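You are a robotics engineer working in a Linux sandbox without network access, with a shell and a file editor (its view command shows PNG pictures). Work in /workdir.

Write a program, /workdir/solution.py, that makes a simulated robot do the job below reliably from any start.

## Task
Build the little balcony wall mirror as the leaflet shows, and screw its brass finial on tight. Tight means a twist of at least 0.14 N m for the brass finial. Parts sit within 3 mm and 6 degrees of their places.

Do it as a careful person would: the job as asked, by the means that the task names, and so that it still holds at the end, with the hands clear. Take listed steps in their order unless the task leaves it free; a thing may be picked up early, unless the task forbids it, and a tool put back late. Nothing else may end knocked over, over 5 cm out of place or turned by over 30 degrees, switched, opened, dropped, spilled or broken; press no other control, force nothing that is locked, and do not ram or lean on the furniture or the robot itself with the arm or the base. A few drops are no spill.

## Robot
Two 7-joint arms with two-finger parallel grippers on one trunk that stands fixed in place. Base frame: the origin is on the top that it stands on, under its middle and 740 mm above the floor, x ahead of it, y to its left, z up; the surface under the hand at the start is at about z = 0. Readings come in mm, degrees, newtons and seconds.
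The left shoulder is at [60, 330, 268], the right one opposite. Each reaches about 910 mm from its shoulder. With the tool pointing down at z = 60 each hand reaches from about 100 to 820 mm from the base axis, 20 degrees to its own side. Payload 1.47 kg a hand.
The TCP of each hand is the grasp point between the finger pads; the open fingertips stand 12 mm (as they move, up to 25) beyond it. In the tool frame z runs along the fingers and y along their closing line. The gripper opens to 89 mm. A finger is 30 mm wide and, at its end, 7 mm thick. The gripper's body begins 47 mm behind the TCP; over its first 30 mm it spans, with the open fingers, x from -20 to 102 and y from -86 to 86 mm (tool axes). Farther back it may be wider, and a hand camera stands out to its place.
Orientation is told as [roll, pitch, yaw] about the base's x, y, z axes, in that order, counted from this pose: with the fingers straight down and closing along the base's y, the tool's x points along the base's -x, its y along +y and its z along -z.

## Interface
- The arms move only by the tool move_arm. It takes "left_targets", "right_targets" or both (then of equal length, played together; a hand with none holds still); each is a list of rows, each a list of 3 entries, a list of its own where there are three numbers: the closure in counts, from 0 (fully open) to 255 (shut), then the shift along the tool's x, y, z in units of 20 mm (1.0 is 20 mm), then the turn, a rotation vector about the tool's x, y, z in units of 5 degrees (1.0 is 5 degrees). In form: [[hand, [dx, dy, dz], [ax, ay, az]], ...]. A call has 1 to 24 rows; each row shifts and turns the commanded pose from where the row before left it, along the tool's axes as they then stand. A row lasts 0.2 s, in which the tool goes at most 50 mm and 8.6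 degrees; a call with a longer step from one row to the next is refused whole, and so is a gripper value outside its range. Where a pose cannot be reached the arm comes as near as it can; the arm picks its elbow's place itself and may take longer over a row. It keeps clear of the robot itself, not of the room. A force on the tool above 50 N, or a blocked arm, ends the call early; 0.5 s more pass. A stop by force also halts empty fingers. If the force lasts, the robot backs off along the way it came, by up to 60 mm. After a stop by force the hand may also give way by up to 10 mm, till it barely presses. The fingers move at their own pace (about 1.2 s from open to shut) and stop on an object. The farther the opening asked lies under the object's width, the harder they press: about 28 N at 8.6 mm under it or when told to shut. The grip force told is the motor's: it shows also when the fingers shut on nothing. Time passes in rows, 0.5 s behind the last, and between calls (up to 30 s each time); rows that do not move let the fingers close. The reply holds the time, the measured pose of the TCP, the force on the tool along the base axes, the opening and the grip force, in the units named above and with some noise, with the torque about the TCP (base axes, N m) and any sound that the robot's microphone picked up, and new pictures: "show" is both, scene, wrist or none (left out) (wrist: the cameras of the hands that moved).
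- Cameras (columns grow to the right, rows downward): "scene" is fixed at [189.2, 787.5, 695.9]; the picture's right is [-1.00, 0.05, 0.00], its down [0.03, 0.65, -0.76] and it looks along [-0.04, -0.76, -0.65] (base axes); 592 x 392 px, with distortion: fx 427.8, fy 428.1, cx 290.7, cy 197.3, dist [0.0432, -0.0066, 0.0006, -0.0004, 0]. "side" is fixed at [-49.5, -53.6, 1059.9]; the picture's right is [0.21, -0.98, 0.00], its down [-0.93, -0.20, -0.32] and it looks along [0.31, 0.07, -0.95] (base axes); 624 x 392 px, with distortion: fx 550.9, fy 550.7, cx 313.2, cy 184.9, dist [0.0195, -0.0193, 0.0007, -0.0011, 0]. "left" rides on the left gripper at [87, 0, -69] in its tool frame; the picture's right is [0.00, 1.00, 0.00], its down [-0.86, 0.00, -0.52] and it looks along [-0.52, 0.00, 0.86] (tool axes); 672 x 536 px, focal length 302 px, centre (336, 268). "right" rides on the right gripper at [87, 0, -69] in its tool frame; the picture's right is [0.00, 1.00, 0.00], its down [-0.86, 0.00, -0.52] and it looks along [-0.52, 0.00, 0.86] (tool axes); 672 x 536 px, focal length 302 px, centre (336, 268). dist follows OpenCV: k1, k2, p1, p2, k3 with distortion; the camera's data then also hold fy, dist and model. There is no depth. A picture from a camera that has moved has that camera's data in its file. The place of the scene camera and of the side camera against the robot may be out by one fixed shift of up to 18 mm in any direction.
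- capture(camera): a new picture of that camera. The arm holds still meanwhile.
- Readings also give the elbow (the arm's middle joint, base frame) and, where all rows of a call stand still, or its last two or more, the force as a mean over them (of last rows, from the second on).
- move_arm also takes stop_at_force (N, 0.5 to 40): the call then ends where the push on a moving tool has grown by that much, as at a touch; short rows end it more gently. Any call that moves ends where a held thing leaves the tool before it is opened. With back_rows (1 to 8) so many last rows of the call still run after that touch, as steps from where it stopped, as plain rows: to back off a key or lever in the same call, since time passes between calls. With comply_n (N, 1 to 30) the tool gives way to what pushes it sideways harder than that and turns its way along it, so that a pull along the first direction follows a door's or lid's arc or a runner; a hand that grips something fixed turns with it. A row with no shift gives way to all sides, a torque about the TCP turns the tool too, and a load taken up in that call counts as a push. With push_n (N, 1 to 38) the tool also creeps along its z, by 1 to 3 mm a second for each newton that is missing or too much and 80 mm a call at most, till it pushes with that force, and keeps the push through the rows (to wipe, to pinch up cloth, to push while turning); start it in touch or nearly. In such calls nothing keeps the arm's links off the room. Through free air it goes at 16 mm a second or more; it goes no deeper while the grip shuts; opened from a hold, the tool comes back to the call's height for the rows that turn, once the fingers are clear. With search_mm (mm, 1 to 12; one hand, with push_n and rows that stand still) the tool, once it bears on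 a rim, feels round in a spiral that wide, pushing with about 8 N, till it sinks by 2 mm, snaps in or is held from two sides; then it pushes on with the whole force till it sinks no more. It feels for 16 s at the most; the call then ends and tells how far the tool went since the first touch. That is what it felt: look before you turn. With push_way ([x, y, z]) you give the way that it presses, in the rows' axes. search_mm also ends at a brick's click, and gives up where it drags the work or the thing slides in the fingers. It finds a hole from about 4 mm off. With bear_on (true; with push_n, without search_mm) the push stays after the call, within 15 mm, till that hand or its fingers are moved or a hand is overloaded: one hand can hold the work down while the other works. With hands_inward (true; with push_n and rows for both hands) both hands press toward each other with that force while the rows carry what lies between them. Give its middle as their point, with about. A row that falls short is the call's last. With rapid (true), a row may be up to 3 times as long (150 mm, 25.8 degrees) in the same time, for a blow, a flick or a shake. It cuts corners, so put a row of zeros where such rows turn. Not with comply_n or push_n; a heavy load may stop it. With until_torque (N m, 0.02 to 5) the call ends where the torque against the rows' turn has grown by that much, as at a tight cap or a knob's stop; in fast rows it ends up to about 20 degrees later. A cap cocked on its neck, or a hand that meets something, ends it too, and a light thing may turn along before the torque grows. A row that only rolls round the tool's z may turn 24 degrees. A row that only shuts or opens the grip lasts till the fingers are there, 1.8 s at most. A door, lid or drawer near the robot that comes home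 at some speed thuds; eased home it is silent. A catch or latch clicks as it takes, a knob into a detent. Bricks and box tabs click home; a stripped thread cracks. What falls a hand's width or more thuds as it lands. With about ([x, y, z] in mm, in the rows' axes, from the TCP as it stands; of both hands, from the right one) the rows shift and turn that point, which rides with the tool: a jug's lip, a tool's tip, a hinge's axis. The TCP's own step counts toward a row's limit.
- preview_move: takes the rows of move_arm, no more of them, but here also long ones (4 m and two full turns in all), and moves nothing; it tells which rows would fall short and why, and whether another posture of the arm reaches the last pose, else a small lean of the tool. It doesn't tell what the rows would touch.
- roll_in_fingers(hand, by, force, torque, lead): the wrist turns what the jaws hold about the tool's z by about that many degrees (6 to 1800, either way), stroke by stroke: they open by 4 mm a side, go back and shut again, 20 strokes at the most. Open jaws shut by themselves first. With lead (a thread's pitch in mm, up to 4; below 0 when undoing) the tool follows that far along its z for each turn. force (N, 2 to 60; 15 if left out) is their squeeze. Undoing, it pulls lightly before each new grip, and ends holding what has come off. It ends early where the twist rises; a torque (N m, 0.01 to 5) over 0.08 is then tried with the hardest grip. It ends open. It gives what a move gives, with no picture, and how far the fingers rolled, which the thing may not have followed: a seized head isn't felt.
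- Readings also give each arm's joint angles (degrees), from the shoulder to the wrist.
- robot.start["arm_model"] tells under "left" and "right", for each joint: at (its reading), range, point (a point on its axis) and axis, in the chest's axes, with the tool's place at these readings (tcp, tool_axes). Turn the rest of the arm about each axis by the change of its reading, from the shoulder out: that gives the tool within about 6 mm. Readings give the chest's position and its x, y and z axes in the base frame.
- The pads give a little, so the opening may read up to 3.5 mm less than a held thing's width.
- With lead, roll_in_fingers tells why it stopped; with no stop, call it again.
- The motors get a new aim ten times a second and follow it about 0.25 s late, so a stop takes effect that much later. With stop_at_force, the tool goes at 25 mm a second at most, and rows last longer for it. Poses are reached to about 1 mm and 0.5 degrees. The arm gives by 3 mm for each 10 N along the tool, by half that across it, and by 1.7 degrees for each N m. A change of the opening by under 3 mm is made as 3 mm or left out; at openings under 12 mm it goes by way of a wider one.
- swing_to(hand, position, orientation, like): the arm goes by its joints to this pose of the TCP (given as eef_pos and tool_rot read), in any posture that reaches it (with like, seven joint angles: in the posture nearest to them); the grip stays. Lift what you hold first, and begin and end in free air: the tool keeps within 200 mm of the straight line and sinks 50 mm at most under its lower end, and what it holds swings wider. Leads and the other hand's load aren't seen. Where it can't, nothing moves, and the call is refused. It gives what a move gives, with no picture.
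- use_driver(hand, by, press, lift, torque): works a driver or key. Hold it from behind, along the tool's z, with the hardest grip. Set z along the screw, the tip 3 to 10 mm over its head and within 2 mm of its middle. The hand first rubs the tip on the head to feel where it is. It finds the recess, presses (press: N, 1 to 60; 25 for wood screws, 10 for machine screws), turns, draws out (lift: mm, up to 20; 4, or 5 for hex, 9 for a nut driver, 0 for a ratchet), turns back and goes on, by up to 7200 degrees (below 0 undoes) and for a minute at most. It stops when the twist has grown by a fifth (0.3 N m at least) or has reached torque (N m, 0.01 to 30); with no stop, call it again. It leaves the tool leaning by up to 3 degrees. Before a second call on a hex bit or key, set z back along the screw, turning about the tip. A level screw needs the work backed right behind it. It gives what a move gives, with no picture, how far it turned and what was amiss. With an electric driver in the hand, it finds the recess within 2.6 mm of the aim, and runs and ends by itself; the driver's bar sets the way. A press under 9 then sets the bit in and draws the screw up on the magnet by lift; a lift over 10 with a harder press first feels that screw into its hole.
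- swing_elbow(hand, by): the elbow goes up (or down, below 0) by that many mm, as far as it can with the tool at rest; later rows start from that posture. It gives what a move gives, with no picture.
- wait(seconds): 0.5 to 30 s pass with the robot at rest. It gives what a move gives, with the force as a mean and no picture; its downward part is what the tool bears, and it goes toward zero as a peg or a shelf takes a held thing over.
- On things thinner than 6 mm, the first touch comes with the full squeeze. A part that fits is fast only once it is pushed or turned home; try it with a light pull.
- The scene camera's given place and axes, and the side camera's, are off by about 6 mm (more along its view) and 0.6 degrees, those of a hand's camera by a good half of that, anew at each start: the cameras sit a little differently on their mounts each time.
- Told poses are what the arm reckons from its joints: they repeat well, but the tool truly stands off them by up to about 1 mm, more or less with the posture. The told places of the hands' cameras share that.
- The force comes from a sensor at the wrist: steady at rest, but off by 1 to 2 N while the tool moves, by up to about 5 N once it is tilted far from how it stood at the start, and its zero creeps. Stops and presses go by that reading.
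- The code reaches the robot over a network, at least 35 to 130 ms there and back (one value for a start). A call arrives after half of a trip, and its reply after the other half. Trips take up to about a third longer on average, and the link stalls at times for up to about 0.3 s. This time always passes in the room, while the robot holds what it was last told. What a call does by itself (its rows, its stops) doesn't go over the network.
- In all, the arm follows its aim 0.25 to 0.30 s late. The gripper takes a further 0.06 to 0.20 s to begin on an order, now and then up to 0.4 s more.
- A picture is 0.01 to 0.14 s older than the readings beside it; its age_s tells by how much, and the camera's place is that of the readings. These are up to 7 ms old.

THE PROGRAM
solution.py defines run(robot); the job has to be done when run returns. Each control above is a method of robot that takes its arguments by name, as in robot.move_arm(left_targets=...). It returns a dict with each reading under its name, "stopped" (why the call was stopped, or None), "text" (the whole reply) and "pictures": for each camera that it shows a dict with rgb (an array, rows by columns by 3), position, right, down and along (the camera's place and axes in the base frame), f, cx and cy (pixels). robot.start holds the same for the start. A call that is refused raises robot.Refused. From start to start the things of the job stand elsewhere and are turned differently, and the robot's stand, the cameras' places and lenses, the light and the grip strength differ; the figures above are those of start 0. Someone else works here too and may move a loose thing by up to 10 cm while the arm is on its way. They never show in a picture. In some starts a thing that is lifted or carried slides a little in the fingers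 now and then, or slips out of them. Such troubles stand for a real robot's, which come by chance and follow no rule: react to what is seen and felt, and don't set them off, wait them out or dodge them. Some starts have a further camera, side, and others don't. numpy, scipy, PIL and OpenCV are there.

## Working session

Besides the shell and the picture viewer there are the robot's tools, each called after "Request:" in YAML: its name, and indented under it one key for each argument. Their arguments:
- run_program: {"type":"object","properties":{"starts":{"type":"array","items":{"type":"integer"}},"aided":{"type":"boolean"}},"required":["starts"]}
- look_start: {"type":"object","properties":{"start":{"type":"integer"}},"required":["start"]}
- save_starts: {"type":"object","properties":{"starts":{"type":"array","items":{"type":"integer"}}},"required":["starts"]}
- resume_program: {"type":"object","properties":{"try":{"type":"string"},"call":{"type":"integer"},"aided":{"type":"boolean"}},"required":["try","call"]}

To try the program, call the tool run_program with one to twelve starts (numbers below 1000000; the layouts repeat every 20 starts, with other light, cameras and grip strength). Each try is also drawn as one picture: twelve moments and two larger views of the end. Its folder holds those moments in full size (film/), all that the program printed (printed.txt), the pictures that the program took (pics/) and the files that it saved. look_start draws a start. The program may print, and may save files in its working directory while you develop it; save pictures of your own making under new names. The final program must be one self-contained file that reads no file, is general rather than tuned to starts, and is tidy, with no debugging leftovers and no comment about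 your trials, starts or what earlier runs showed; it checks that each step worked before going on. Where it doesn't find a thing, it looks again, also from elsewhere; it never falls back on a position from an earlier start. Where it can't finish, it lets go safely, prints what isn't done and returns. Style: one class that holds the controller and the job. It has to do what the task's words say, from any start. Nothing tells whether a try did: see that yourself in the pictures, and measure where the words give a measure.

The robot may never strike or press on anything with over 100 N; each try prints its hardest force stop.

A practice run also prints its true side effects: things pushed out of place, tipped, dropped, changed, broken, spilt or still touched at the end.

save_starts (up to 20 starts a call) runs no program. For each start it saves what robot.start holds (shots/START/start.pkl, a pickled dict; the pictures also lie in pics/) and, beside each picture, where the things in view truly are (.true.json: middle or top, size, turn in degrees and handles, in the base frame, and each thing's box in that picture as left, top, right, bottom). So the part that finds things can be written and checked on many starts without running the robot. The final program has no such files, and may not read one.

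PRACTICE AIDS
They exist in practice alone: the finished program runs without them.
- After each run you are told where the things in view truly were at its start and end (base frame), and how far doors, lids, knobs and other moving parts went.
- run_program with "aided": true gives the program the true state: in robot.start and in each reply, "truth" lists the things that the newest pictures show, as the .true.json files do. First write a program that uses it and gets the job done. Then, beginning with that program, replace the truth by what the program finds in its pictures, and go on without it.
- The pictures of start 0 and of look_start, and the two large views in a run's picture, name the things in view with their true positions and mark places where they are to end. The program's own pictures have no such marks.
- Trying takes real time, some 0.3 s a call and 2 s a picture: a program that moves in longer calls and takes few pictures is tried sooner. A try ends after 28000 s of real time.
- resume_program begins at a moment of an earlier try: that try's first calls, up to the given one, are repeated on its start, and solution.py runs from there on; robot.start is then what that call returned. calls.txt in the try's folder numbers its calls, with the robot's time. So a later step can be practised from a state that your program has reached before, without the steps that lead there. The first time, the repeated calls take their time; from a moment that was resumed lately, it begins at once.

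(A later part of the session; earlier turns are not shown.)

```bash
cd /workdir && cat src/30_vision.py src/35_arms.py
```

```text
# ---------------------------------------------------------------- pictures

def ramp(value, low, high):
    return np.clip((value - low) / (high - low), 0, 1)


def hues(rgb):
    """Red over green, green over blue, and brightness, as logarithms."""
    logs = np.log(np.maximum(rgb, 0) + 6)
    return logs[..., 0] - logs[..., 1], logs[..., 1] - logs[..., 2], logs[..., 1]


def colour_gains(rgb):
    """Gains that take the colour cast out of a picture which shows mostly the wooden top."""
    warm, deep, light = hues(cv2.blur(rgb, (5, 5))[:480:4, ::4].astype(float))
    wood = (light > 4.1) & (np.abs(warm - 0.3) < 0.25) & (np.abs(deep - 0.38) < 0.33)
    if wood.mean() < 0.1:
        return np.ones(3)
    wood &= warm + deep > np.median((warm + deep)[wood])
    return np.exp([0.17 - np.median(warm[wood]), 0, np.median(deep[wood]) - 0.25])


def likeness(rgb):
    """How much each pixel is like each of the colours, from 0 to 1, along a new last axis."""
    warm, deep, light = hues(rgb)
    return np.stack([
        ramp(-warm - deep, 0.25, 0.55),
        ramp(warm, 0.27, 0.47) * ramp(-deep, -0.05, 0.1),
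        ramp(warm, 0.5, 0.75) * ramp(0.3 - np.abs(deep - 0.15), -0.1, 0.05),
        ramp(deep, 0.55, 0.85) * ramp(-warm, -0.75, -0.55),
        ramp(deep, 0.4, 0.62) * ramp(-warm, -0.9, -0.7),
        ramp(-np.abs(warm + deep), -0.29, -0.17) * ramp(light, 3.8, 4.2),
    ], -1)


def project(view, points):
    local = carry(inverse(view.camera), points)
    return local[:, :2] / np.maximum(local[:, 2:], 1.0) * view.focal + view.centre


def ground(view, pixel, height):
    """The point at that height which the pixel shows."""
    ray = (pixel - view.centre) / view.focal @ view.camera[:3, :2].T + view.camera[:3, 2]
    return view.camera[:3, 3] + ray * (height - view.camera[2, 3]) / np.minimum(ray[..., 2:], -0.05)


def contour(model, eye):
    """The edge points that face the eye, their outward normals across the line of sight, colours, kinds."""
    points, along, normals = model.edges[:, 0:3], model.edges[:, 3:6], model.edges[:, 6:9]
    sight = eye - points
    sight /= norm(sight, axis=1, keepdims=True)
    across = np.cross(along, sight)
    facing = ((normals * sight).sum(1) > 0.1) & (norm(across, axis=1) > 0.2)
    rows = [np.c_[points, across, model.edges[:, 9:]][facing]]
    radius, height, radial, axial, colour = model.flanks.T
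    cosine = (radius - axial * (eye[2] - height) / radial) / max(norm(eye[:2]), 1e-6)
    for side in (-1, 1):
        angle = np.arctan2(eye[1], eye[0]) + side * np.arccos(np.clip(cosine, -1, 1))
        out = np.c_[np.cos(angle), np.sin(angle)]
        rows.append(np.c_[out * radius[:, None], height, out * radial[:, None], axial, colour,
                          0 * colour][np.abs(cosine) < 1])
    rows = np.vstack(rows)
    return rows[~hidden(eye, rows[:, :3], model.solids, -0.3)]


def in_sight(view, points, blockers, margin):
    free = np.ones(len(points), bool)
    for place, solids in blockers:
        back = inverse(place)
        free &= ~hidden(carry(back, view.camera[:3, 3]), carry(back, points), solids, margin)
    return free


def visible_contour(view, model, pose, blockers):
    """The contour in the base frame, without what lies outside the picture or behind the blockers."""
    members, parts = [(pose, model)] + [(pose @ seat, rider) for seat, rider in model.riders], []
    for place, member in members:
        rows = contour(member, carry(inverse(place), view.camera[:3, 3]))
        rows[:, :3], rows[:, 3:6] = carry(place, rows[:, :3]), rows[:, 3:6] @ place[:3, :3].T
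        others = [(other, body.solids) for other, body in members if other is not place]
        parts.append(rows[in_sight(view, rows[:, :3], others, 0.3)])
    rows = np.vstack(parts)
    pixels = project(view, rows[:, :3])
    keep = ((pixels > 3) & (pixels < np.array(view.image.shape[1::-1]) - (4, 38))).all(1)
    keep &= in_sight(view, rows[:, :3], blockers, 1.0)
    return rows[keep], keep.mean() if len(keep) else 0.0


def find_edges(view, pixels, normals, colours, hollow, reach):
    """Along each normal: the offset, in its lengths, of the likeliest edge, and how clear it is (0 to 1)."""
    width = int(np.clip(round(reach * 0.8), 5, 8))
    steps = np.arange(-2 * reach - width - 1, 2 * reach + width + 1.1) / 2
    lines = 0
    for aside in (-0.8, 0.8):
        spots = (pixels[:, None] + steps[None, :, None] * normals[:, None]
                 + aside * (normals[:, ::-1] * (-1, 1))[:, None]).astype(np.float32)
        lines = lines + cv2.remap(view.image, spots[..., 0], spots[..., 1], cv2.INTER_CUBIC,
                                  borderMode=cv2.BORDER_REPLICATE) / 2
    every = np.arange(len(pixels))
    inner = np.arange(width + 1, len(steps) - width - 1)
    slope = np.pad(norm(lines[:, 2:] - lines[:, :-2], axis=2), ((0, 0), (1, 1)))

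    def sides(values):
        return (sum(values[:, inner - k] for k in range(2, width + 1)) / (width - 1),
                sum(values[:, inner + k] for k in range(2, width + 1)) / (width - 1))

    own, beyond = sides(likeness(lines)[every, :, colours.astype(int)])
    light, light_beyond = sides(lines.mean(2) + 15)
    sharp = ramp(slope[:, inner] / (light + light_beyond), 0.01, 0.06)
    score = np.where(hollow[:, None] > 0, ramp(1 - light_beyond / light, 0.02, 0.3) * (0.3 + 0.7 * own),
                     np.maximum(own - beyond, 0.55 * own)) * sharp
    score *= (slope[:, inner] >= slope[:, inner - 1]) & (slope[:, inner] > slope[:, inner + 1])
    strength = slope[:, inner] / (slope[:, inner].max(1, keepdims=True) + 1e-6)
    best = (score * (0.1 + 0.9 * strength) * np.exp(-0.5 * (steps[inner] / (0.8 * reach)) ** 2)).argmax(1)
    before, peak, after = (slope[every, inner[best] + k] for k in (-1, 0, 1))
    fine = np.clip(0.25 * (before - after) / np.minimum(before - 2 * peak + after, -1e-6), -0.25, 0.25)
    return steps[inner[best]] + fine, score[every, best]


def fit(view, model, guess, pivot, spread, blockers=(), reaches=(8, 5, 3, 2, 2)):
    """Draws the model onto the picture's edges.

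    The pose may differ from the guess by about the spread: three shifts and three turns, in the pivot's frame.
    Blur and glare swell or shrink a whole outline a little, which is fitted along.
    The result tells the pose, the share of its contour in sight, and the share of that which matches.
    """
    change, local, firmness = np.zeros(7), inverse(pivot) @ guess, 1 / np.square((*spread, 0.3))
    to_camera = inverse(view.camera) @ pivot
    result = Record(pose=guess, seen=0.0, match=0.0, change=change)
    for reach in reaches:
        pose = pivot @ twist(change) @ local
        rows, seen = visible_contour(view, model, pose, blockers)
        if len(rows) < 12:
            return Record(pose=guess, seen=0.0, match=0.0, change=0 * change)
        pixels = project(view, rows[:, :3])
        normals = (rows[:, 3:6] @ view.camera[:3, :3])[:, :2]
        normals /= norm(normals, axis=1, keepdims=True)
        stride = np.maximum(1, view.focal / 1.7 / carry(inverse(view.camera), rows[:, :3])[:, 2])
        offsets, scores = find_edges(view, pixels, normals * stride[:, None], rows[:, 6], rows[:, 7], reach)
        planes = np.c_[normals, -(((pixels - view.centre) * normals).sum(1) + offsets * stride) / view.focal]
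        fixed = carry(local @ inverse(pose), rows[:, :3])
        for _ in range(4):
            points = carry(twist(change), fixed)
            in_camera = carry(to_camera, points)
            scale = view.focal / in_camera[:, 2] / stride
            misses = (planes * in_camera).sum(1) * scale + change[6] / stride
            pushes = planes @ to_camera[:3, :3] * scale[:, None]
            slopes = np.c_[pushes, np.radians(np.cross(points - change[:3], pushes)), 1 / stride]
            weights = ramp(scores, 0.1, 0.5) / (1 + (misses / (0.2 * reach)) ** 2) / (0.3 * reach) ** 2
            change = change - np.linalg.solve(slopes.T @ (slopes * weights[:, None]) + np.diag(firmness),
                                              slopes.T @ (weights * misses) + firmness * change)
        good = ramp(scores, 0.1, 0.3) * ramp(-np.abs(misses), -1.2, -0.6)
        pose = pivot @ twist(change) @ local
        spin = untwist(inverse(guess) @ pose)[5] if model.period == 0 else 0
        result = Record(pose=pose @ frame(yaw=-spin), seen=seen, match=good.mean(), change=change)
    return result


def silhouette(view, obstacles):
    """Which pixels the solids cover."""
    mask = np.zeros(view.image.shape[:2], np.uint8)
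    for pose, solids in obstacles:
        for box in solids:
            points = carry(pose, surface([box], max(box.high - box.low) / 4))
            points = points[carry(inverse(view.camera), points)[:, 2] > 25]
            if len(points):
                cv2.fillConvexPoly(mask, cv2.convexHull(project(view, points).round().astype(np.int32)), 1)
    return cv2.dilate(mask, np.ones((5, 5))) > 0


def evidence_of(view, kind, model, covered):
    """For each pixel, from -1 to 1, how much it speaks for the kind; 0 where that cannot be told."""
    colours = likeness(view.image)
    share = colours[..., [model.colour] + [rider.colour for _, rider in model.riders if rider.colour != WHITE]].max(2)
    if kind == "dome":
        light = hues(view.image)[2]
        share = share * ramp(light - cv2.GaussianBlur(light, (0, 0), 18), -0.2, 0.2)
    elif model.colour == WHITE:
        share = colours.max(2)
    elif kind in ("sill", "canopy"):
        width = int(70 * view.focal / max(view.camera[2, 3], 150)) | 1
        share = cv2.morphologyEx(cv2.medianBlur(np.float32(share), 5), cv2.MORPH_CLOSE, np.ones((width, width)))
    evidence = np.where(covered, 0, 2 * share - 1).astype(np.float32)
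    evidence[-36:] = 0
    return evidence


def best_cover(view, model, rests, evidence, seed, slack):
    """Lays the model's outline over the evidence near the seed; gives the best contrast (up to 1) and pose."""
    outlines = []
    for rest in rests:
        middle = carry(rest, model.middle)
        corners = project(view, carry(shifted(rest, ground(view, seed, middle[2]) - middle), model.hull))
        outlines.append(cv2.convexHull((corners - seed).astype(np.float32))[:, 0])
    span = min(max(np.abs(corners).max() for corners in outlines), 500)
    zoom = min(1.0, 36 / span)
    half, play = int(span * zoom) + 6, int(slack * span * zoom) + 2
    warp = np.c_[np.eye(2) * zoom, half + play - seed * zoom]
    patch = cv2.warpAffine(cv2.blur(evidence, (int(1 / zoom) | 1,) * 2), warp, (2 * (half + play) + 1,) * 2)
    best = (-1.0, None, None)
    for rest, corners in zip(rests, outlines):
        stencil = np.zeros((2 * half + 1,) * 2, np.uint8)
        cv2.fillConvexPoly(stencil, ((corners * zoom + half) * 16).round().astype(np.int32), 1, cv2.LINE_8, 4)
        ring = cv2.dilate(stencil, np.ones((7, 7))) - stencil
        weights = np.float32(stencil / max(stencil.sum(), 1) - ring / max(ring.sum(), 1)) / 2
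        _, score, _, place = cv2.minMaxLoc(cv2.matchTemplate(patch, weights, cv2.TM_CCORR))
        if score > best[0]:
            best = (score, rest, seed + (np.array(place) - play) / zoom)
    score, rest, pixel = best
    middle = carry(rest, model.middle)
    return score, shifted(rest, ground(view, pixel, middle[2]) - middle), pixel


def sightings(view, kind, model, postures, covered, blockers):
    """The places where the picture seems to show a thing of this kind, the likeliest first."""
    evidence = evidence_of(view, kind, model, covered)
    size = np.sort(np.ptp(model.hull, axis=0))[1:] * view.focal / max(view.camera[2, 3], 100)
    density = cv2.blur(np.maximum(evidence, 0), (int(size[0] * 0.6) | 1,) * 2)
    density *= in_workspace(ground(view, np.indices(density.shape[::-1]).T, carry(postures[0], model.middle)[2]))
    found = []
    for _ in range(8):
        _, peak, _, seed = cv2.minMaxLoc(density)
        if peak < 0.1:
            break
        cv2.circle(density, seed, int(size[0] * 0.7), 0, -1)
        seed = np.array(seed, float)
        for posture in postures:
            turns = [0] if model.period == 0 and tilt_of(posture) < 1 else range(0, 360, 10)
            score, pose, pixel = best_cover(view, model, [frame(yaw=a) @ posture for a in turns], evidence, seed, 0.8)
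            for turns in (range(-15, 16, 3), range(-3, 4)) if score > 0.2 else ():
                score, pose, pixel = best_cover(view, model, [frame(yaw=a) @ pose for a in turns], evidence, pixel, 0.2)
            if score < 0.3 or not in_workspace(pose[:3, 3]):
                continue
            taken = cv2.convexHull(project(view, carry(pose, model.hull)).astype(np.int32))
            cv2.fillConvexPoly(density, taken, 0)
            middle = frame(carry(pose, model.middle))
            for half_turn in (0, 180) if model.period == 360 and kind != "leaflet" else (0,):
                guess = middle @ frame(yaw=half_turn) @ inverse(middle) @ pose
                result = fit(view, model, guess, middle, (8, 8, 3, 1, 1, 5), blockers, (6, 4, 3, 2, 2))
                result.score = score
                found.append(result)
    return sorted(found, key=lambda result: -result.score - result.match)


def in_workspace(points):
    return (points[..., 0] > -40) & (points[..., 0] < 660) & (np.abs(points[..., 1]) < 680)


def detail(view, kind, pose):
    """How many pixels across the thing shows."""
    size = np.ptp(SHAPES[kind].hull, axis=0).prod() ** (1 / 3)
    return size * view.focal / norm(carry(pose, SHAPES[kind].middle) - view.camera[:3, 3])


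def overlap(one, other):
    """Whether two resting things claim the same ground."""
    prints = []
    for thing in (one, other):
        corners = carry(thing.pose, SHAPES[thing.kind].hull)[:, :2]
        corners = corners[:, None] + 4 * np.array([(1, 0), (0, 1), (-1, 0), (0, -1)])
        prints.append(cv2.convexHull(np.float32(corners).reshape(-1, 2)))
    return cv2.intersectConvexConvex(*prints)[0] > 0.25 * min(map(cv2.contourArea, prints))


def best_company(candidates, wanted):
    """The most trusted set of things that do not overlap and has no more of a kind than wanted."""
    options = []
    for kind, count in wanted.items():
        own = sorted((thing for thing in candidates if thing.kind == kind), key=lambda thing: -thing.trust)[:8]
        options.append([group for size in range(count + 1) for group in itertools.combinations(own, size)])
    companies = sorted((sum(groups, ()) for groups in itertools.product(*options)),
                       key=lambda company: -sum(thing.trust + 0.01 for thing in company))
    return next(company for company in companies
                if not any(overlap(*pair) for pair in itertools.combinations(company, 2)))


# ---------------------------------------------------------------- arms

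SIDES = {"left": 1, "right": -1}
OTHER = {"left": "right", "right": "left"}


def arm_chain(start, hand):
    """The arm's joints and tool at the start, in the base frame."""
    model, chest = start["arm_model"][hand], pose_of(start["chest position"], start["chest axes"])
    tool = pose_of(model["tcp"], model["tool_axes"])
    axes = np.array(model["axis"]) @ chest[:3, :3].T
    return Record(at=np.array(model["at"]), limits=np.array(model["range"]), points=carry(chest, model["point"]),
                  axes=axes / norm(axes, axis=1, keepdims=True), tool=chest @ tool, side=SIDES[hand])


def arm_at(arm, angles):
    """The tool's pose, and each joint's point and axis."""
    turn, shift, points, axes = np.eye(3), np.zeros(3), [], []
    for point, axis, angle in zip(arm.points, arm.axes, np.radians(angles - arm.at)):
        points.append(turn @ point + shift)
        axes.append(turn @ axis)
        turn = turn @ cv2.Rodrigues(axis * angle)[0]
        shift = points[-1] - turn @ point
    pose = np.eye(4)
    pose[:3, :3], pose[:3, 3] = turn, shift
    return pose @ arm.tool, np.array(points), np.array(axes)


def joints_for(arm, pose, near=None):
    """Joint angles that reach the pose well inside their ranges, or None: elbow up, unless near others."""
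    if near is not None:
        return solve_joints(arm, pose, near, 0)
    way = bearing(carry(pose, (0, 0, -200)) - arm.points[0])
    roll = 180 - arm.side * (way - bearing(pose[:3, 1]) + 90)
    for swing in (0, -1, 1):
        seed = [-arm.side * way + 45 * swing, -17, -30 * swing, 120, 50 * swing, 75, wrapped(roll - 60 * swing)]
        angles = solve_joints(arm, pose, seed, 20)
        if angles is not None and arm_at(arm, angles)[1][3, 2] > 330:
            return angles
    return None


def descent(arm, pose, height):
    """The joint angles at the pose after coming down to it from that height, or None."""
    angles = joints_for(arm, shifted(pose, UP * height))
    return None if angles is None else joints_for(arm, pose, angles)


def solve_joints(arm, pose, seed, relaxing):
    """For the first so many steps the spare freedom straightens the arm and draws it from its limits."""
    low, high = (arm.limits + (5, -5)).T
    angles = np.array(seed, float)
    for step in range(40):
        tool, points, axes = arm_at(arm, angles)
        miss = np.r_[(pose[:3, 3] - tool[:3, 3]) / 300, cv2.Rodrigues(pose[:3, :3] @ tool[:3, :3].T)[0].ravel()]
        if step >= relaxing and norm(miss) < 1e-3:
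            return angles
        slopes = np.vstack([np.cross(axes, tool[:3, 3] - points).T / 300, axes.T])
        ease = (np.clip(angles, low + 15, high - 15) - angles - angles * (0, 0, 0.1, 0, 0.1, 0, 0)) * (step < relaxing)
        free = np.ones(7)
        for _ in range(2):
            solver = (slopes * free).T @ inverse(slopes * free @ slopes.T + 1e-3 * np.eye(6))
            change = np.degrees(solver @ miss) + ease * free - solver @ slopes @ (ease * free)
            free = 1.0 * ((angles > low) | (change > 0)) * ((angles < high) | (change < 0))
            if free.all():
                break
        angles = np.clip(angles + change * 25 / max(25, np.abs(change).max()), low, high)
    return None


def limbs(arm, angles):
    """Upper arm and forearm as obstacles."""
    points = arm_at(arm, angles)[1]
    obstacles = []
    for a, b in (points[[1, 3]], points[[3, 5]]):
        slope = np.degrees(np.arccos((b - a)[2] / norm(b - a)))
        obstacles.append((frame(a, 0, slope, bearing(b - a)), [rod(65, (-50, norm(b - a) + 50))]))
    return obstacles


@functools.lru_cache(maxsize=None)
def hand_cloud(gap):
    """Points all over the hand, each with the room that it wants: fingers may pass closer than the rest."""
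    near, rest = gripper_solids(gap)
    fingers, body = surface(near[1:], 5.0), surface(near[:1] + rest, 12.0)
    return np.vstack([fingers, body]), np.r_[np.zeros(len(fingers)), np.full(len(body), 3.0)]


def clearance(points, margins, obstacles, enough=40.0):
    """The least room between the points, less their margins, and the obstacles: pairs of pose and solids."""
    least = enough
    for pose, solids in obstacles:
        local = carry(inverse(pose), points)
        low, high = local.min(0), local.max(0)
        for box in solids:
            if np.maximum(box.low - high, low - box.high).max() < least + np.max(margins):
                least = min(least, (distance(local, box) - margins).min())
    return least
```

```bash
cd /workdir && cat src/38_plan.py src/40_core.py src/50_look.py
```

```text
# ---------------------------------------------------------------- grasps and steps

def grasp(width, contact, heading, lean, bite, aside=0.0, cost=0.0):
    """The tool's pose in a part's frame. The fingertips pass the contact point by the bite."""
    tool = tool_pose(contact, heading, lean) @ frame((-aside, 0, bite - fingertip(width)))
    return Record(tool=tool, width=width, cost=cost + abs(lean) / 15)


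def railing_grasps(places, headings):
    return [grasp(6, (x, 0, 30), heading, lean, 9, cost=abs(x) / 25)
            for x in places for heading in headings for lean in (0, -10, 10, -15, 15, -20, 20, -25, 25, -35, 35)]


def round_grasps(width, height, bites, leans):
    """Leaning fingers take the part near their lower corner."""
    return [grasp(width, (0, 0, height), 0, lean, bite, -np.sign(lean) * aside, (bites[0] - bite + aside) / 5)
            for lean in leans for bite in bites for aside in ((0, 5, 10) if lean else (0,))]


GRASPS = {
    "short railing": railing_grasps((0, -10, -16, -19, -22, -25), (0, 180)),
    "long railing": railing_grasps((0, -20, 20, -32, 32, -43, 43), (0,)),
    "pillar": [grasp(17, (0, 0, 104), 0, lean, 16 if abs(lean) < 30 else 7) for lean in range(-30, 91, 10)],
    "canopy": [grasp(54, (0, 0, 16), heading, 0, 3.5, cost=cost) for heading, cost in ((90, 0), (270, 1), (0, 3), (180, 3))],
    "dome": round_grasps(50, 8, (5, 3.5), range(-30, 41, 10)),
    "finial": round_grasps(20, 7, (5,), (0,)),
}
LYING_FINIAL_GRASPS = [grasp(20, (0, 0, 7), 0, 90, 7.5, -10)]

# In the leaflet's order: the part, its seat in the sill's frame, and how far above the seat it first meets it.
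STEPS = [Record(kind=kind, seat=seat, entry=entry, hand=hand) for kind, seat, entry, hand in (
    ("short railing", frame((-66, -16, 11), yaw=90), 7, "left"),
    ("short railing", frame((66, -16, 11), yaw=90), 7, "left"),
    ("long railing", frame((0, -40, 11)), 38, "left"),
    ("pillar", frame((-46, -18, 9)), 9, "left"),
    ("pillar", frame((46, -18, 9)), 9, "left"),
    ("canopy", frame((0, 0, 118)), 58, "right"),
    ("dome", frame((0, 0, 140)), 36, "right"),
    ("finial", frame((0, 0, 168)), 8, "right"),
)]

# A railing enters corner first: its slope, and how far short of the slot's end that corner is aimed.
WEDGES = {"short railing": (3.5, 1.5), "long railing": (1.6, 0.7)}

# Where to try beside a rim, nearest first. The camera judges best across its view, so most hops go along it.
HOPS = sorted(((0.45 * i + 0.225 * (j % 2), 0.4 * j, 0) for i in range(-5, 6) for j in range(-3, 4)),
              key=lambda hop: np.hypot(hop[0], 1.6 * hop[1]))[1:50]

# Where the right hand looks from, as place, heading and lean; the left hand takes the mirror images.
LOOKOUTS = [((260, -220, 400), 0, 0), ((360, -200, 370), 180, 10), ((190, -230, 300), 135, 25),
            ((340, -450, 370), 180, 10), ((380, 0, 400), 180, 10), ((300, -400, 380), 90, 10),
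            ((330, -100, 380), -90, 10), ((200, 0, 420), -30, 0)]


def lookout(hand, number):
    (x, y, z), heading, lean = LOOKOUTS[number]
    return tool_pose((x, -SIDES[hand] * y, z), -SIDES[hand] * heading, lean)


def viewpoint(target, reach, heading, lean):
    """The tool's pose that shows the target from that far, just in front of the fingers."""
    tool = tool_pose((0, 0, 0), heading, lean)
    return shifted(tool, target - carry(tool, np.add((87, 0, -69), np.multiply(reach, (-0.39, 0, 0.92)))))


# ---------------------------------------------------------------- the job

ROOM = [solid(1500, 1500, (-100, 0)), solid((690, 900), 1500, (0, 900))]
UNSEEN = ROOM + [solid((120, 700), 900, (0, 180)), solid((470, 700), 900, (0, 270))]
TRUNK = [rod(50, (0, 75)), solid((-68, 78), 33, (75, 120)), solid((-60, 25), 25, (0, 900))]
COLUMN = [rod(64, (0, 25)), rod(52, (0, 200)), rod(72, (200, 345))]

# Shares of a contour that match the picture: enough to confirm a thing that is known to be there,
# to believe in a thing, and to stop looking for a better one.
GLIMPSED, TRUSTED, SURE = 0.3, 0.5, 0.7
FOUND = 1.05

# From how many pixels across a picture may overrule an earlier one.
CLOSE = {"canopy": 65, "long railing": 32, "short railing": 25, "pillar": 35, "dome": 32, "finial": 25}


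class MirrorBuilder:
    """Moves both arms, keeps track of the things on the table and builds the mirror."""

    def __init__(self, robot):
        self.robot = robot
        self.readings = dict(robot.start)
        self.arms = {hand: arm_chain(robot.start, hand) for hand in SIDES}
        self.mounts = {hand: None for hand in SIDES}
        self.closures = {hand: 0 for hand in SIDES}
        self.casts = {hand: [] for hand in SIDES}
        self.out_of_reach = {hand: [] for hand in SIDES}
        self.things = []
        self.upset = {"finial"}

    # ------------------------------------------------------------ readings and plain moves

    def call(self, control, **arguments):
        reply = getattr(self.robot, control)(**arguments)
        self.readings.update(reply)
        return reply

    def tool(self, hand):
        return frame(self.readings[hand + "_eef_pos"], *self.readings[hand + "_tool_rot"]) @ FINGERS_DOWN

    def angles(self, hand):
        return np.array(self.readings[hand + "_joint angles"], float)

    def gap(self, hand):
        return min(max(self.readings[hand + "_finger_gap"], 0.0), 89.0)

    def rows(self, hand, goal, step, turn=8.0):
        start = self.tool(hand)
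        length, angle = apart(start, goal)
        count = int(max(length / step, angle / turn) + 1)
        poses = [between(start, goal, i / count) for i in range(count + 1)]
        steps = [untwist(inverse(a) @ b) for a, b in zip(poses, poses[1:])]
        return [[self.closures[hand], (s[:3] / 20).tolist(), (s[3:] / 5).tolist()] for s in steps]

    def play(self, hand, rows, **options):
        """Tells whether all rows ran."""
        for first in range(0, len(rows), 24):
            if self.call("move_arm", **{hand + "_targets": rows[first:first + 24]}, **options)["stopped"]:
                return False
        return True

    def move(self, hand, goal, step=25.0, **options):
        """Goes straight to the goal."""
        if not self.play(hand, self.rows(hand, goal, step), **options) or apart(self.tool(hand), goal)[0] > 4:
            raise RuntimeError(f"the {hand} hand was stopped on its way: {self.readings['stopped']}")

    def set_gap(self, hand, gap):
        self.closures[hand] = int(np.clip(round(255 * (1 - gap / 88.9)), 0, 255))
        self.play(hand, [[self.closures[hand], [0, 0, 0], [0, 0, 0]]])

    # ------------------------------------------------------------ room to move

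    def load(self, hand):
        return next((thing for thing in self.things if thing.carrier == hand), None)

    def robot_parts(self, hand):
        """The trunk and the other arm."""
        other = OTHER[hand]
        found = [(np.eye(4), TRUNK), (self.tool(other), sum(gripper_solids(self.gap(other)), []))]
        found += [(frame(arm.points[0] * (1, 1, 0)), COLUMN) for arm in self.arms.values()]
        return found + limbs(self.arms[other], self.angles(other))

    def solids_of(self, things):
        return [(self.place_of(thing), SHAPES[thing.kind].solids) for thing in things]

    def obstacles(self, hand, without=None):
        things = [thing for thing in self.things if thing is not without and thing.carrier != hand]
        return [(np.eye(4), ROOM if self.loose("leaflet") else UNSEEN)] + self.robot_parts(hand) + self.solids_of(things)

    def place_of(self, thing):
        """A thing's pose is kept in the frame of its carrier: a hand, the sill or none."""
        if thing.carrier in SIDES:
            return self.tool(thing.carrier) @ thing.pose
        return self.sill.pose @ thing.pose if thing.carrier else thing.pose

    def loose(self, kind):
        return [thing for thing in self.things if thing.kind == kind and thing.carrier is None]

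    @property
    def sill(self):
        return self.loose("sill")[0]

    def room(self, hand, tools, obstacles):
        """The least room that the hand and its load have at these poses."""
        points, margins = hand_cloud(round(self.gap(hand)))
        load = self.load(hand)
        if load:
            points = np.vstack([points, carry(load.pose, SHAPES[load.kind].points)])
            margins = np.pad(margins, (0, len(points) - len(margins)))
        least = 40.0
        for tool in tools:
            least = clearance(carry(tool, points), margins, obstacles, least)
        return least

    def travel(self, hand, goal):
        """Rises, swings over whatever stands in the way and comes straight down to the goal."""
        arm, start, obstacles = self.arms[hand], self.tool(hand), self.obstacles(hand)
        length, angle = apart(start, goal)
        if length < 150 and angle < 35 and joints_for(arm, goal, self.angles(hand)) is not None:
            if self.room(hand, [between(start, goal, share) for share in np.linspace(0, 1, 9)], obstacles) > 10:
                return self.move(hand, goal)
        for height in range(int(min(start[2, 3], goal[2, 3])), 560, 25):
            above, over = (shifted(pose, UP * max(0, height - pose[2, 3])) for pose in (start, goal))
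            first = self.angles(hand) if height <= start[2, 3] else joints_for(arm, above, self.angles(hand))
            last = joints_for(arm, over)
            if first is None or last is None or joints_for(arm, goal, last) is None:
                continue
            way = np.linspace(first, last, int(np.abs(last - first).max() / 4) + 8)
            if self.room(hand, [arm_at(arm, angles)[0] for angles in way], obstacles) > 20:
                if apart(self.tool(hand), above)[0] > 2:
                    self.move(hand, above)
                if self.swing(hand, first, last, over):
                    return self.move(hand, goal) if height > goal[2, 3] else None
        raise RuntimeError(f"the {hand} hand finds no free way")

    def swing(self, hand, first, last, goal, splits=2):
        """Goes by the joints; a swing that is refused is tried in halves. Tells whether it got there."""
        turn = Rotation.from_matrix((goal @ FINGERS_DOWN)[:3, :3]).as_euler("xyz", degrees=True)
        try:
            reply = self.call("swing_to", hand=hand, position=goal[:3, 3].tolist(), orientation=turn.tolist(),
                              like=last.tolist())
        except self.robot.Refused:
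            middle = (first + last) / 2
            return (splits > 0 and self.swing(hand, first, middle, arm_at(self.arms[hand], middle)[0], splits - 1)
                    and self.swing(hand, middle, last, goal, splits - 1))
        if reply["stopped"]:
            raise RuntimeError(f"the {hand} hand was stopped on its way: {reply['stopped']}")
        return True

    def park(self, hand):
        goal = tool_pose((250, SIDES[hand] * 480, 500), 180)
        if apart(self.tool(hand), goal)[0] > 10:
            self.travel(hand, goal)

    # ------------------------------------------------------------ looking

    def snap(self, hand):
        picture = self.call("capture", camera=hand)["pictures"][hand]
        if self.mounts[hand] is None:
            camera = pose_of(picture["position"], [picture[name] for name in ("right", "down", "along")])
            self.mounts[hand] = inverse(self.tool(hand)) @ camera
        if len(self.casts[hand]) < 7:
            self.casts[hand].append(colour_gains(picture["rgb"]))
        image = np.float32(picture["rgb"] * np.median(self.casts[hand], axis=0))
        return Record(image=cv2.GaussianBlur(image, (0, 0), 0.6), camera=self.tool(hand) @ self.mounts[hand],
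                      focal=picture["f"], centre=np.array([picture["cx"], picture["cy"]]),
                      hand=hand, tool=self.tool(hand), gap=self.gap(hand))

    def shape_of(self, kind):
        """The sill is looked for together with what is built on it."""
        return with_riders(SHAPES[kind], [(part.pose, SHAPES[part.kind]) for part in self.things if part.carrier == kind])

    def blockers(self, view, without=()):
        """What may hide a thing in the picture."""
        things = [thing for thing in self.things if thing.trust > TRUSTED and thing.kind not in TRAYS
                  and not any(thing is other or thing.carrier == other.kind for other in without)]
        return [(view.tool, gripper_solids(view.gap)[0])] + self.solids_of(things)

    def floor_at(self, point):
        trays = [thing for thing in self.things if thing.kind in TRAYS]
        inside = any(distance(carry(inverse(tray.pose), [(*point[:2], 2)]), SHAPES[tray.kind].solids[0])[0] < 0
                     for tray in trays)
        return 5.0 if inside else 0.0

    def settled(self, kind, pose):
        """The nearest pose in which the thing rests on the table or on a tray."""
        posture = max(POSTURES[kind], key=lambda posture: posture[2, :3] @ pose[2, :3])
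        rest = frame(yaw=bearing((pose @ inverse(posture))[:3, 0])) @ posture
        middle = carry(pose, SHAPES[kind].middle)
        floor = self.floor_at(middle) if kind in GRASPS else 0.0
        return shifted(rest, np.r_[(middle - carry(rest, SHAPES[kind].middle))[:2], floor])

    def refit(self, view, kind, pose, blockers):
        guess = self.settled(kind, pose)
        middle = frame(carry(guess, SHAPES[kind].middle))
        return fit(view, self.shape_of(kind), guess, middle, (4, 4, 1, 0.3, 0.3, 4), blockers)

    def track(self, view, thing):
        """Fits a resting thing where it was last seen. Tells whether the picture shows it there."""
        model, blockers = SHAPES[thing.kind], self.blockers(view, [thing])
        result = self.refit(view, thing.kind, thing.pose, blockers)
        close = detail(view, thing.kind, thing.pose) > CLOSE.get(thing.kind, 0) and result.seen > 0.6
        if result.seen < (0.15 if thing.kind == "sill" else 0.5) or not (close or result.match > thing.trust - 0.2):
            return False
        if thing.kind in ("short railing", "canopy") and result.match > TRUSTED:
            middle = frame(carry(result.pose, model.middle))
            rival = self.refit(view, thing.kind, middle @ frame(yaw=180) @ inverse(middle) @ result.pose, blockers)
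            thing.lead += (result.match - rival.match) * (detail(view, thing.kind, thing.pose) / 40) ** 2
            if thing.lead < 0:
                result, thing.lead = rival, -thing.lead
        thing.trust = result.match if close else max(thing.trust, result.match)
        if result.match > TRUSTED:
            thing.pose = result.pose
        return result.match > TRUSTED

    def spot(self, view, family):
        """All things of this family that the picture seems to show."""
        earlier = sum(FAMILIES[:FAMILIES.index(family)], ())
        known = [thing for thing in self.things if thing.trust > TRUSTED and thing.kind not in TRAYS
                 and (thing.carrier in SIDES or (thing.carrier or thing.kind) in earlier)]
        masks = [(view.tool, gripper_solids(view.gap)[0])] + self.solids_of(known)
        covered = silhouette(view, masks + (self.robot_parts(view.hand) if "pillar" in earlier else []))
        blockers, found = self.blockers(view, sum(map(self.loose, family), [])), []
        for kind in family:
            postures = POSTURES[kind] if kind in self.upset else POSTURES[kind][:1]
            for sighting in sightings(view, kind, self.shape_of(kind), postures, covered, blockers):
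                result = self.refit(view, kind, sighting.pose, blockers)
                enough = 0.75 if kind in TRAYS else max(TRUSTED, FOUND - sighting.score)
                if result.seen > enough and result.match > enough and detail(view, kind, result.pose) > 14:
                    found.append(Record(kind=kind, pose=result.pose, carrier=None, trust=result.match, lead=0.0))
        return found

    def review(self, view, families=FAMILIES):
        """Brings the loose things up to date with the picture, and adds those that are missing."""
        for family in families:
            loose = sum(map(self.loose, family), [])
            wanted = {kind: 1 + (kind in PAIRS) - sum(thing.kind == kind for thing in self.things if thing.carrier)
                      for kind in family}
            for thing in loose:
                self.track(view, thing)
            if len(loose) < sum(wanted.values()) or any(thing.trust < SURE for thing in loose):
                rest = [thing for thing in self.things if thing.kind not in family or thing.carrier]
                self.things = rest + list(best_company(loose + self.spot(view, family), wanted))

    def look_from(self, hand, pose, families=FAMILIES):
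        self.park(OTHER[hand])
        self.travel(hand, pose)
        view = self.snap(hand)
        self.review(view, families)
        return view

    def locate(self, hand, kind):
        """The surest loose thing of this kind; while there is none, both hands go round their lookouts."""
        for side, number in [(side, n) for side in (hand, OTHER[hand]) for n in range(len(LOOKOUTS))] + [(None, 0)]:
            trusted = [thing for thing in self.loose(kind) if thing.trust > TRUSTED]
            if trusted:
                return max(trusted, key=lambda thing: thing.trust)
            if side and joints_for(self.arms[side], lookout(side, number)) is not None:
                self.look_from(side, lookout(side, number))
        raise RuntimeError(f"the {kind} is nowhere to be seen")

    def survey(self, hand):
        """Finds how the hand's camera truly sits, from pictures of the sill taken all round, and what they show."""
        model, centre = self.shape_of("sill"), frame((0, 0, 50))
        views = [self.look_from(hand, lookout(hand, number), FAMILIES[:2])
                 for number in ((0, 1, 2) if hand == "right" else (1,))]
        self.locate(hand, "leaflet")
        self.locate(hand, "sill")
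        way = bearing(self.sill.pose[:3, 3] - self.arms[hand].points[0])
        shots = []
        for turn, reach, lean in ((50, 330, 20), (115, 370, 0), (180, 310, 25), (245, 370, 0), (310, 330, 20)):
            pose = viewpoint(carry(self.sill.pose, centre[:3, 3]), reach, way - SIDES[hand] * turn, lean)
            if joints_for(self.arms[hand], pose) is None or self.room(hand, [pose], self.obstacles(hand)) < 25:
                continue
            view = self.look_from(hand, pose, FAMILIES[:2])
            views.append(view)
            result = fit(view, model, self.sill.pose, self.sill.pose @ centre, (8, 8, 8, 2, 2, 4),
                         self.blockers(view, [self.sill]), (10, 6, 4, 3, 2, 2))
            if result.match > TRUSTED and result.seen > 0.5:
                shots.append((view.camera, inverse(view.camera) @ result.pose @ centre))
        rest = self.settled("sill", self.sill.pose) @ centre

        def misses(changes):
            back = inverse(rest @ twist(changes[6:]))
            errors = [untwist(back @ camera @ twist(changes[:6]) @ seen) / (0.5, 0.5, 1, 0.3, 0.3, 0.15)
                      for camera, seen in shots]
            return np.concatenate(errors + [changes / (3, 3, 3, 0.4, 0.4, 0.4, 99, 99, 0.3, 0.05, 0.05, 99)])

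        answer = least_squares(misses, np.zeros(12))
        if len(shots) < 3 or np.abs(answer.fun).max() > 5:
            raise RuntimeError(f"the {hand} camera's pictures of the sill disagree")
        self.mounts[hand] = self.mounts[hand] @ twist(answer.x[:6])
        self.sill.pose = rest @ twist(answer.x[6:]) @ inverse(centre)
        for view in views:
            view.camera = view.camera @ twist(answer.x[:6])
            self.review(view)
```

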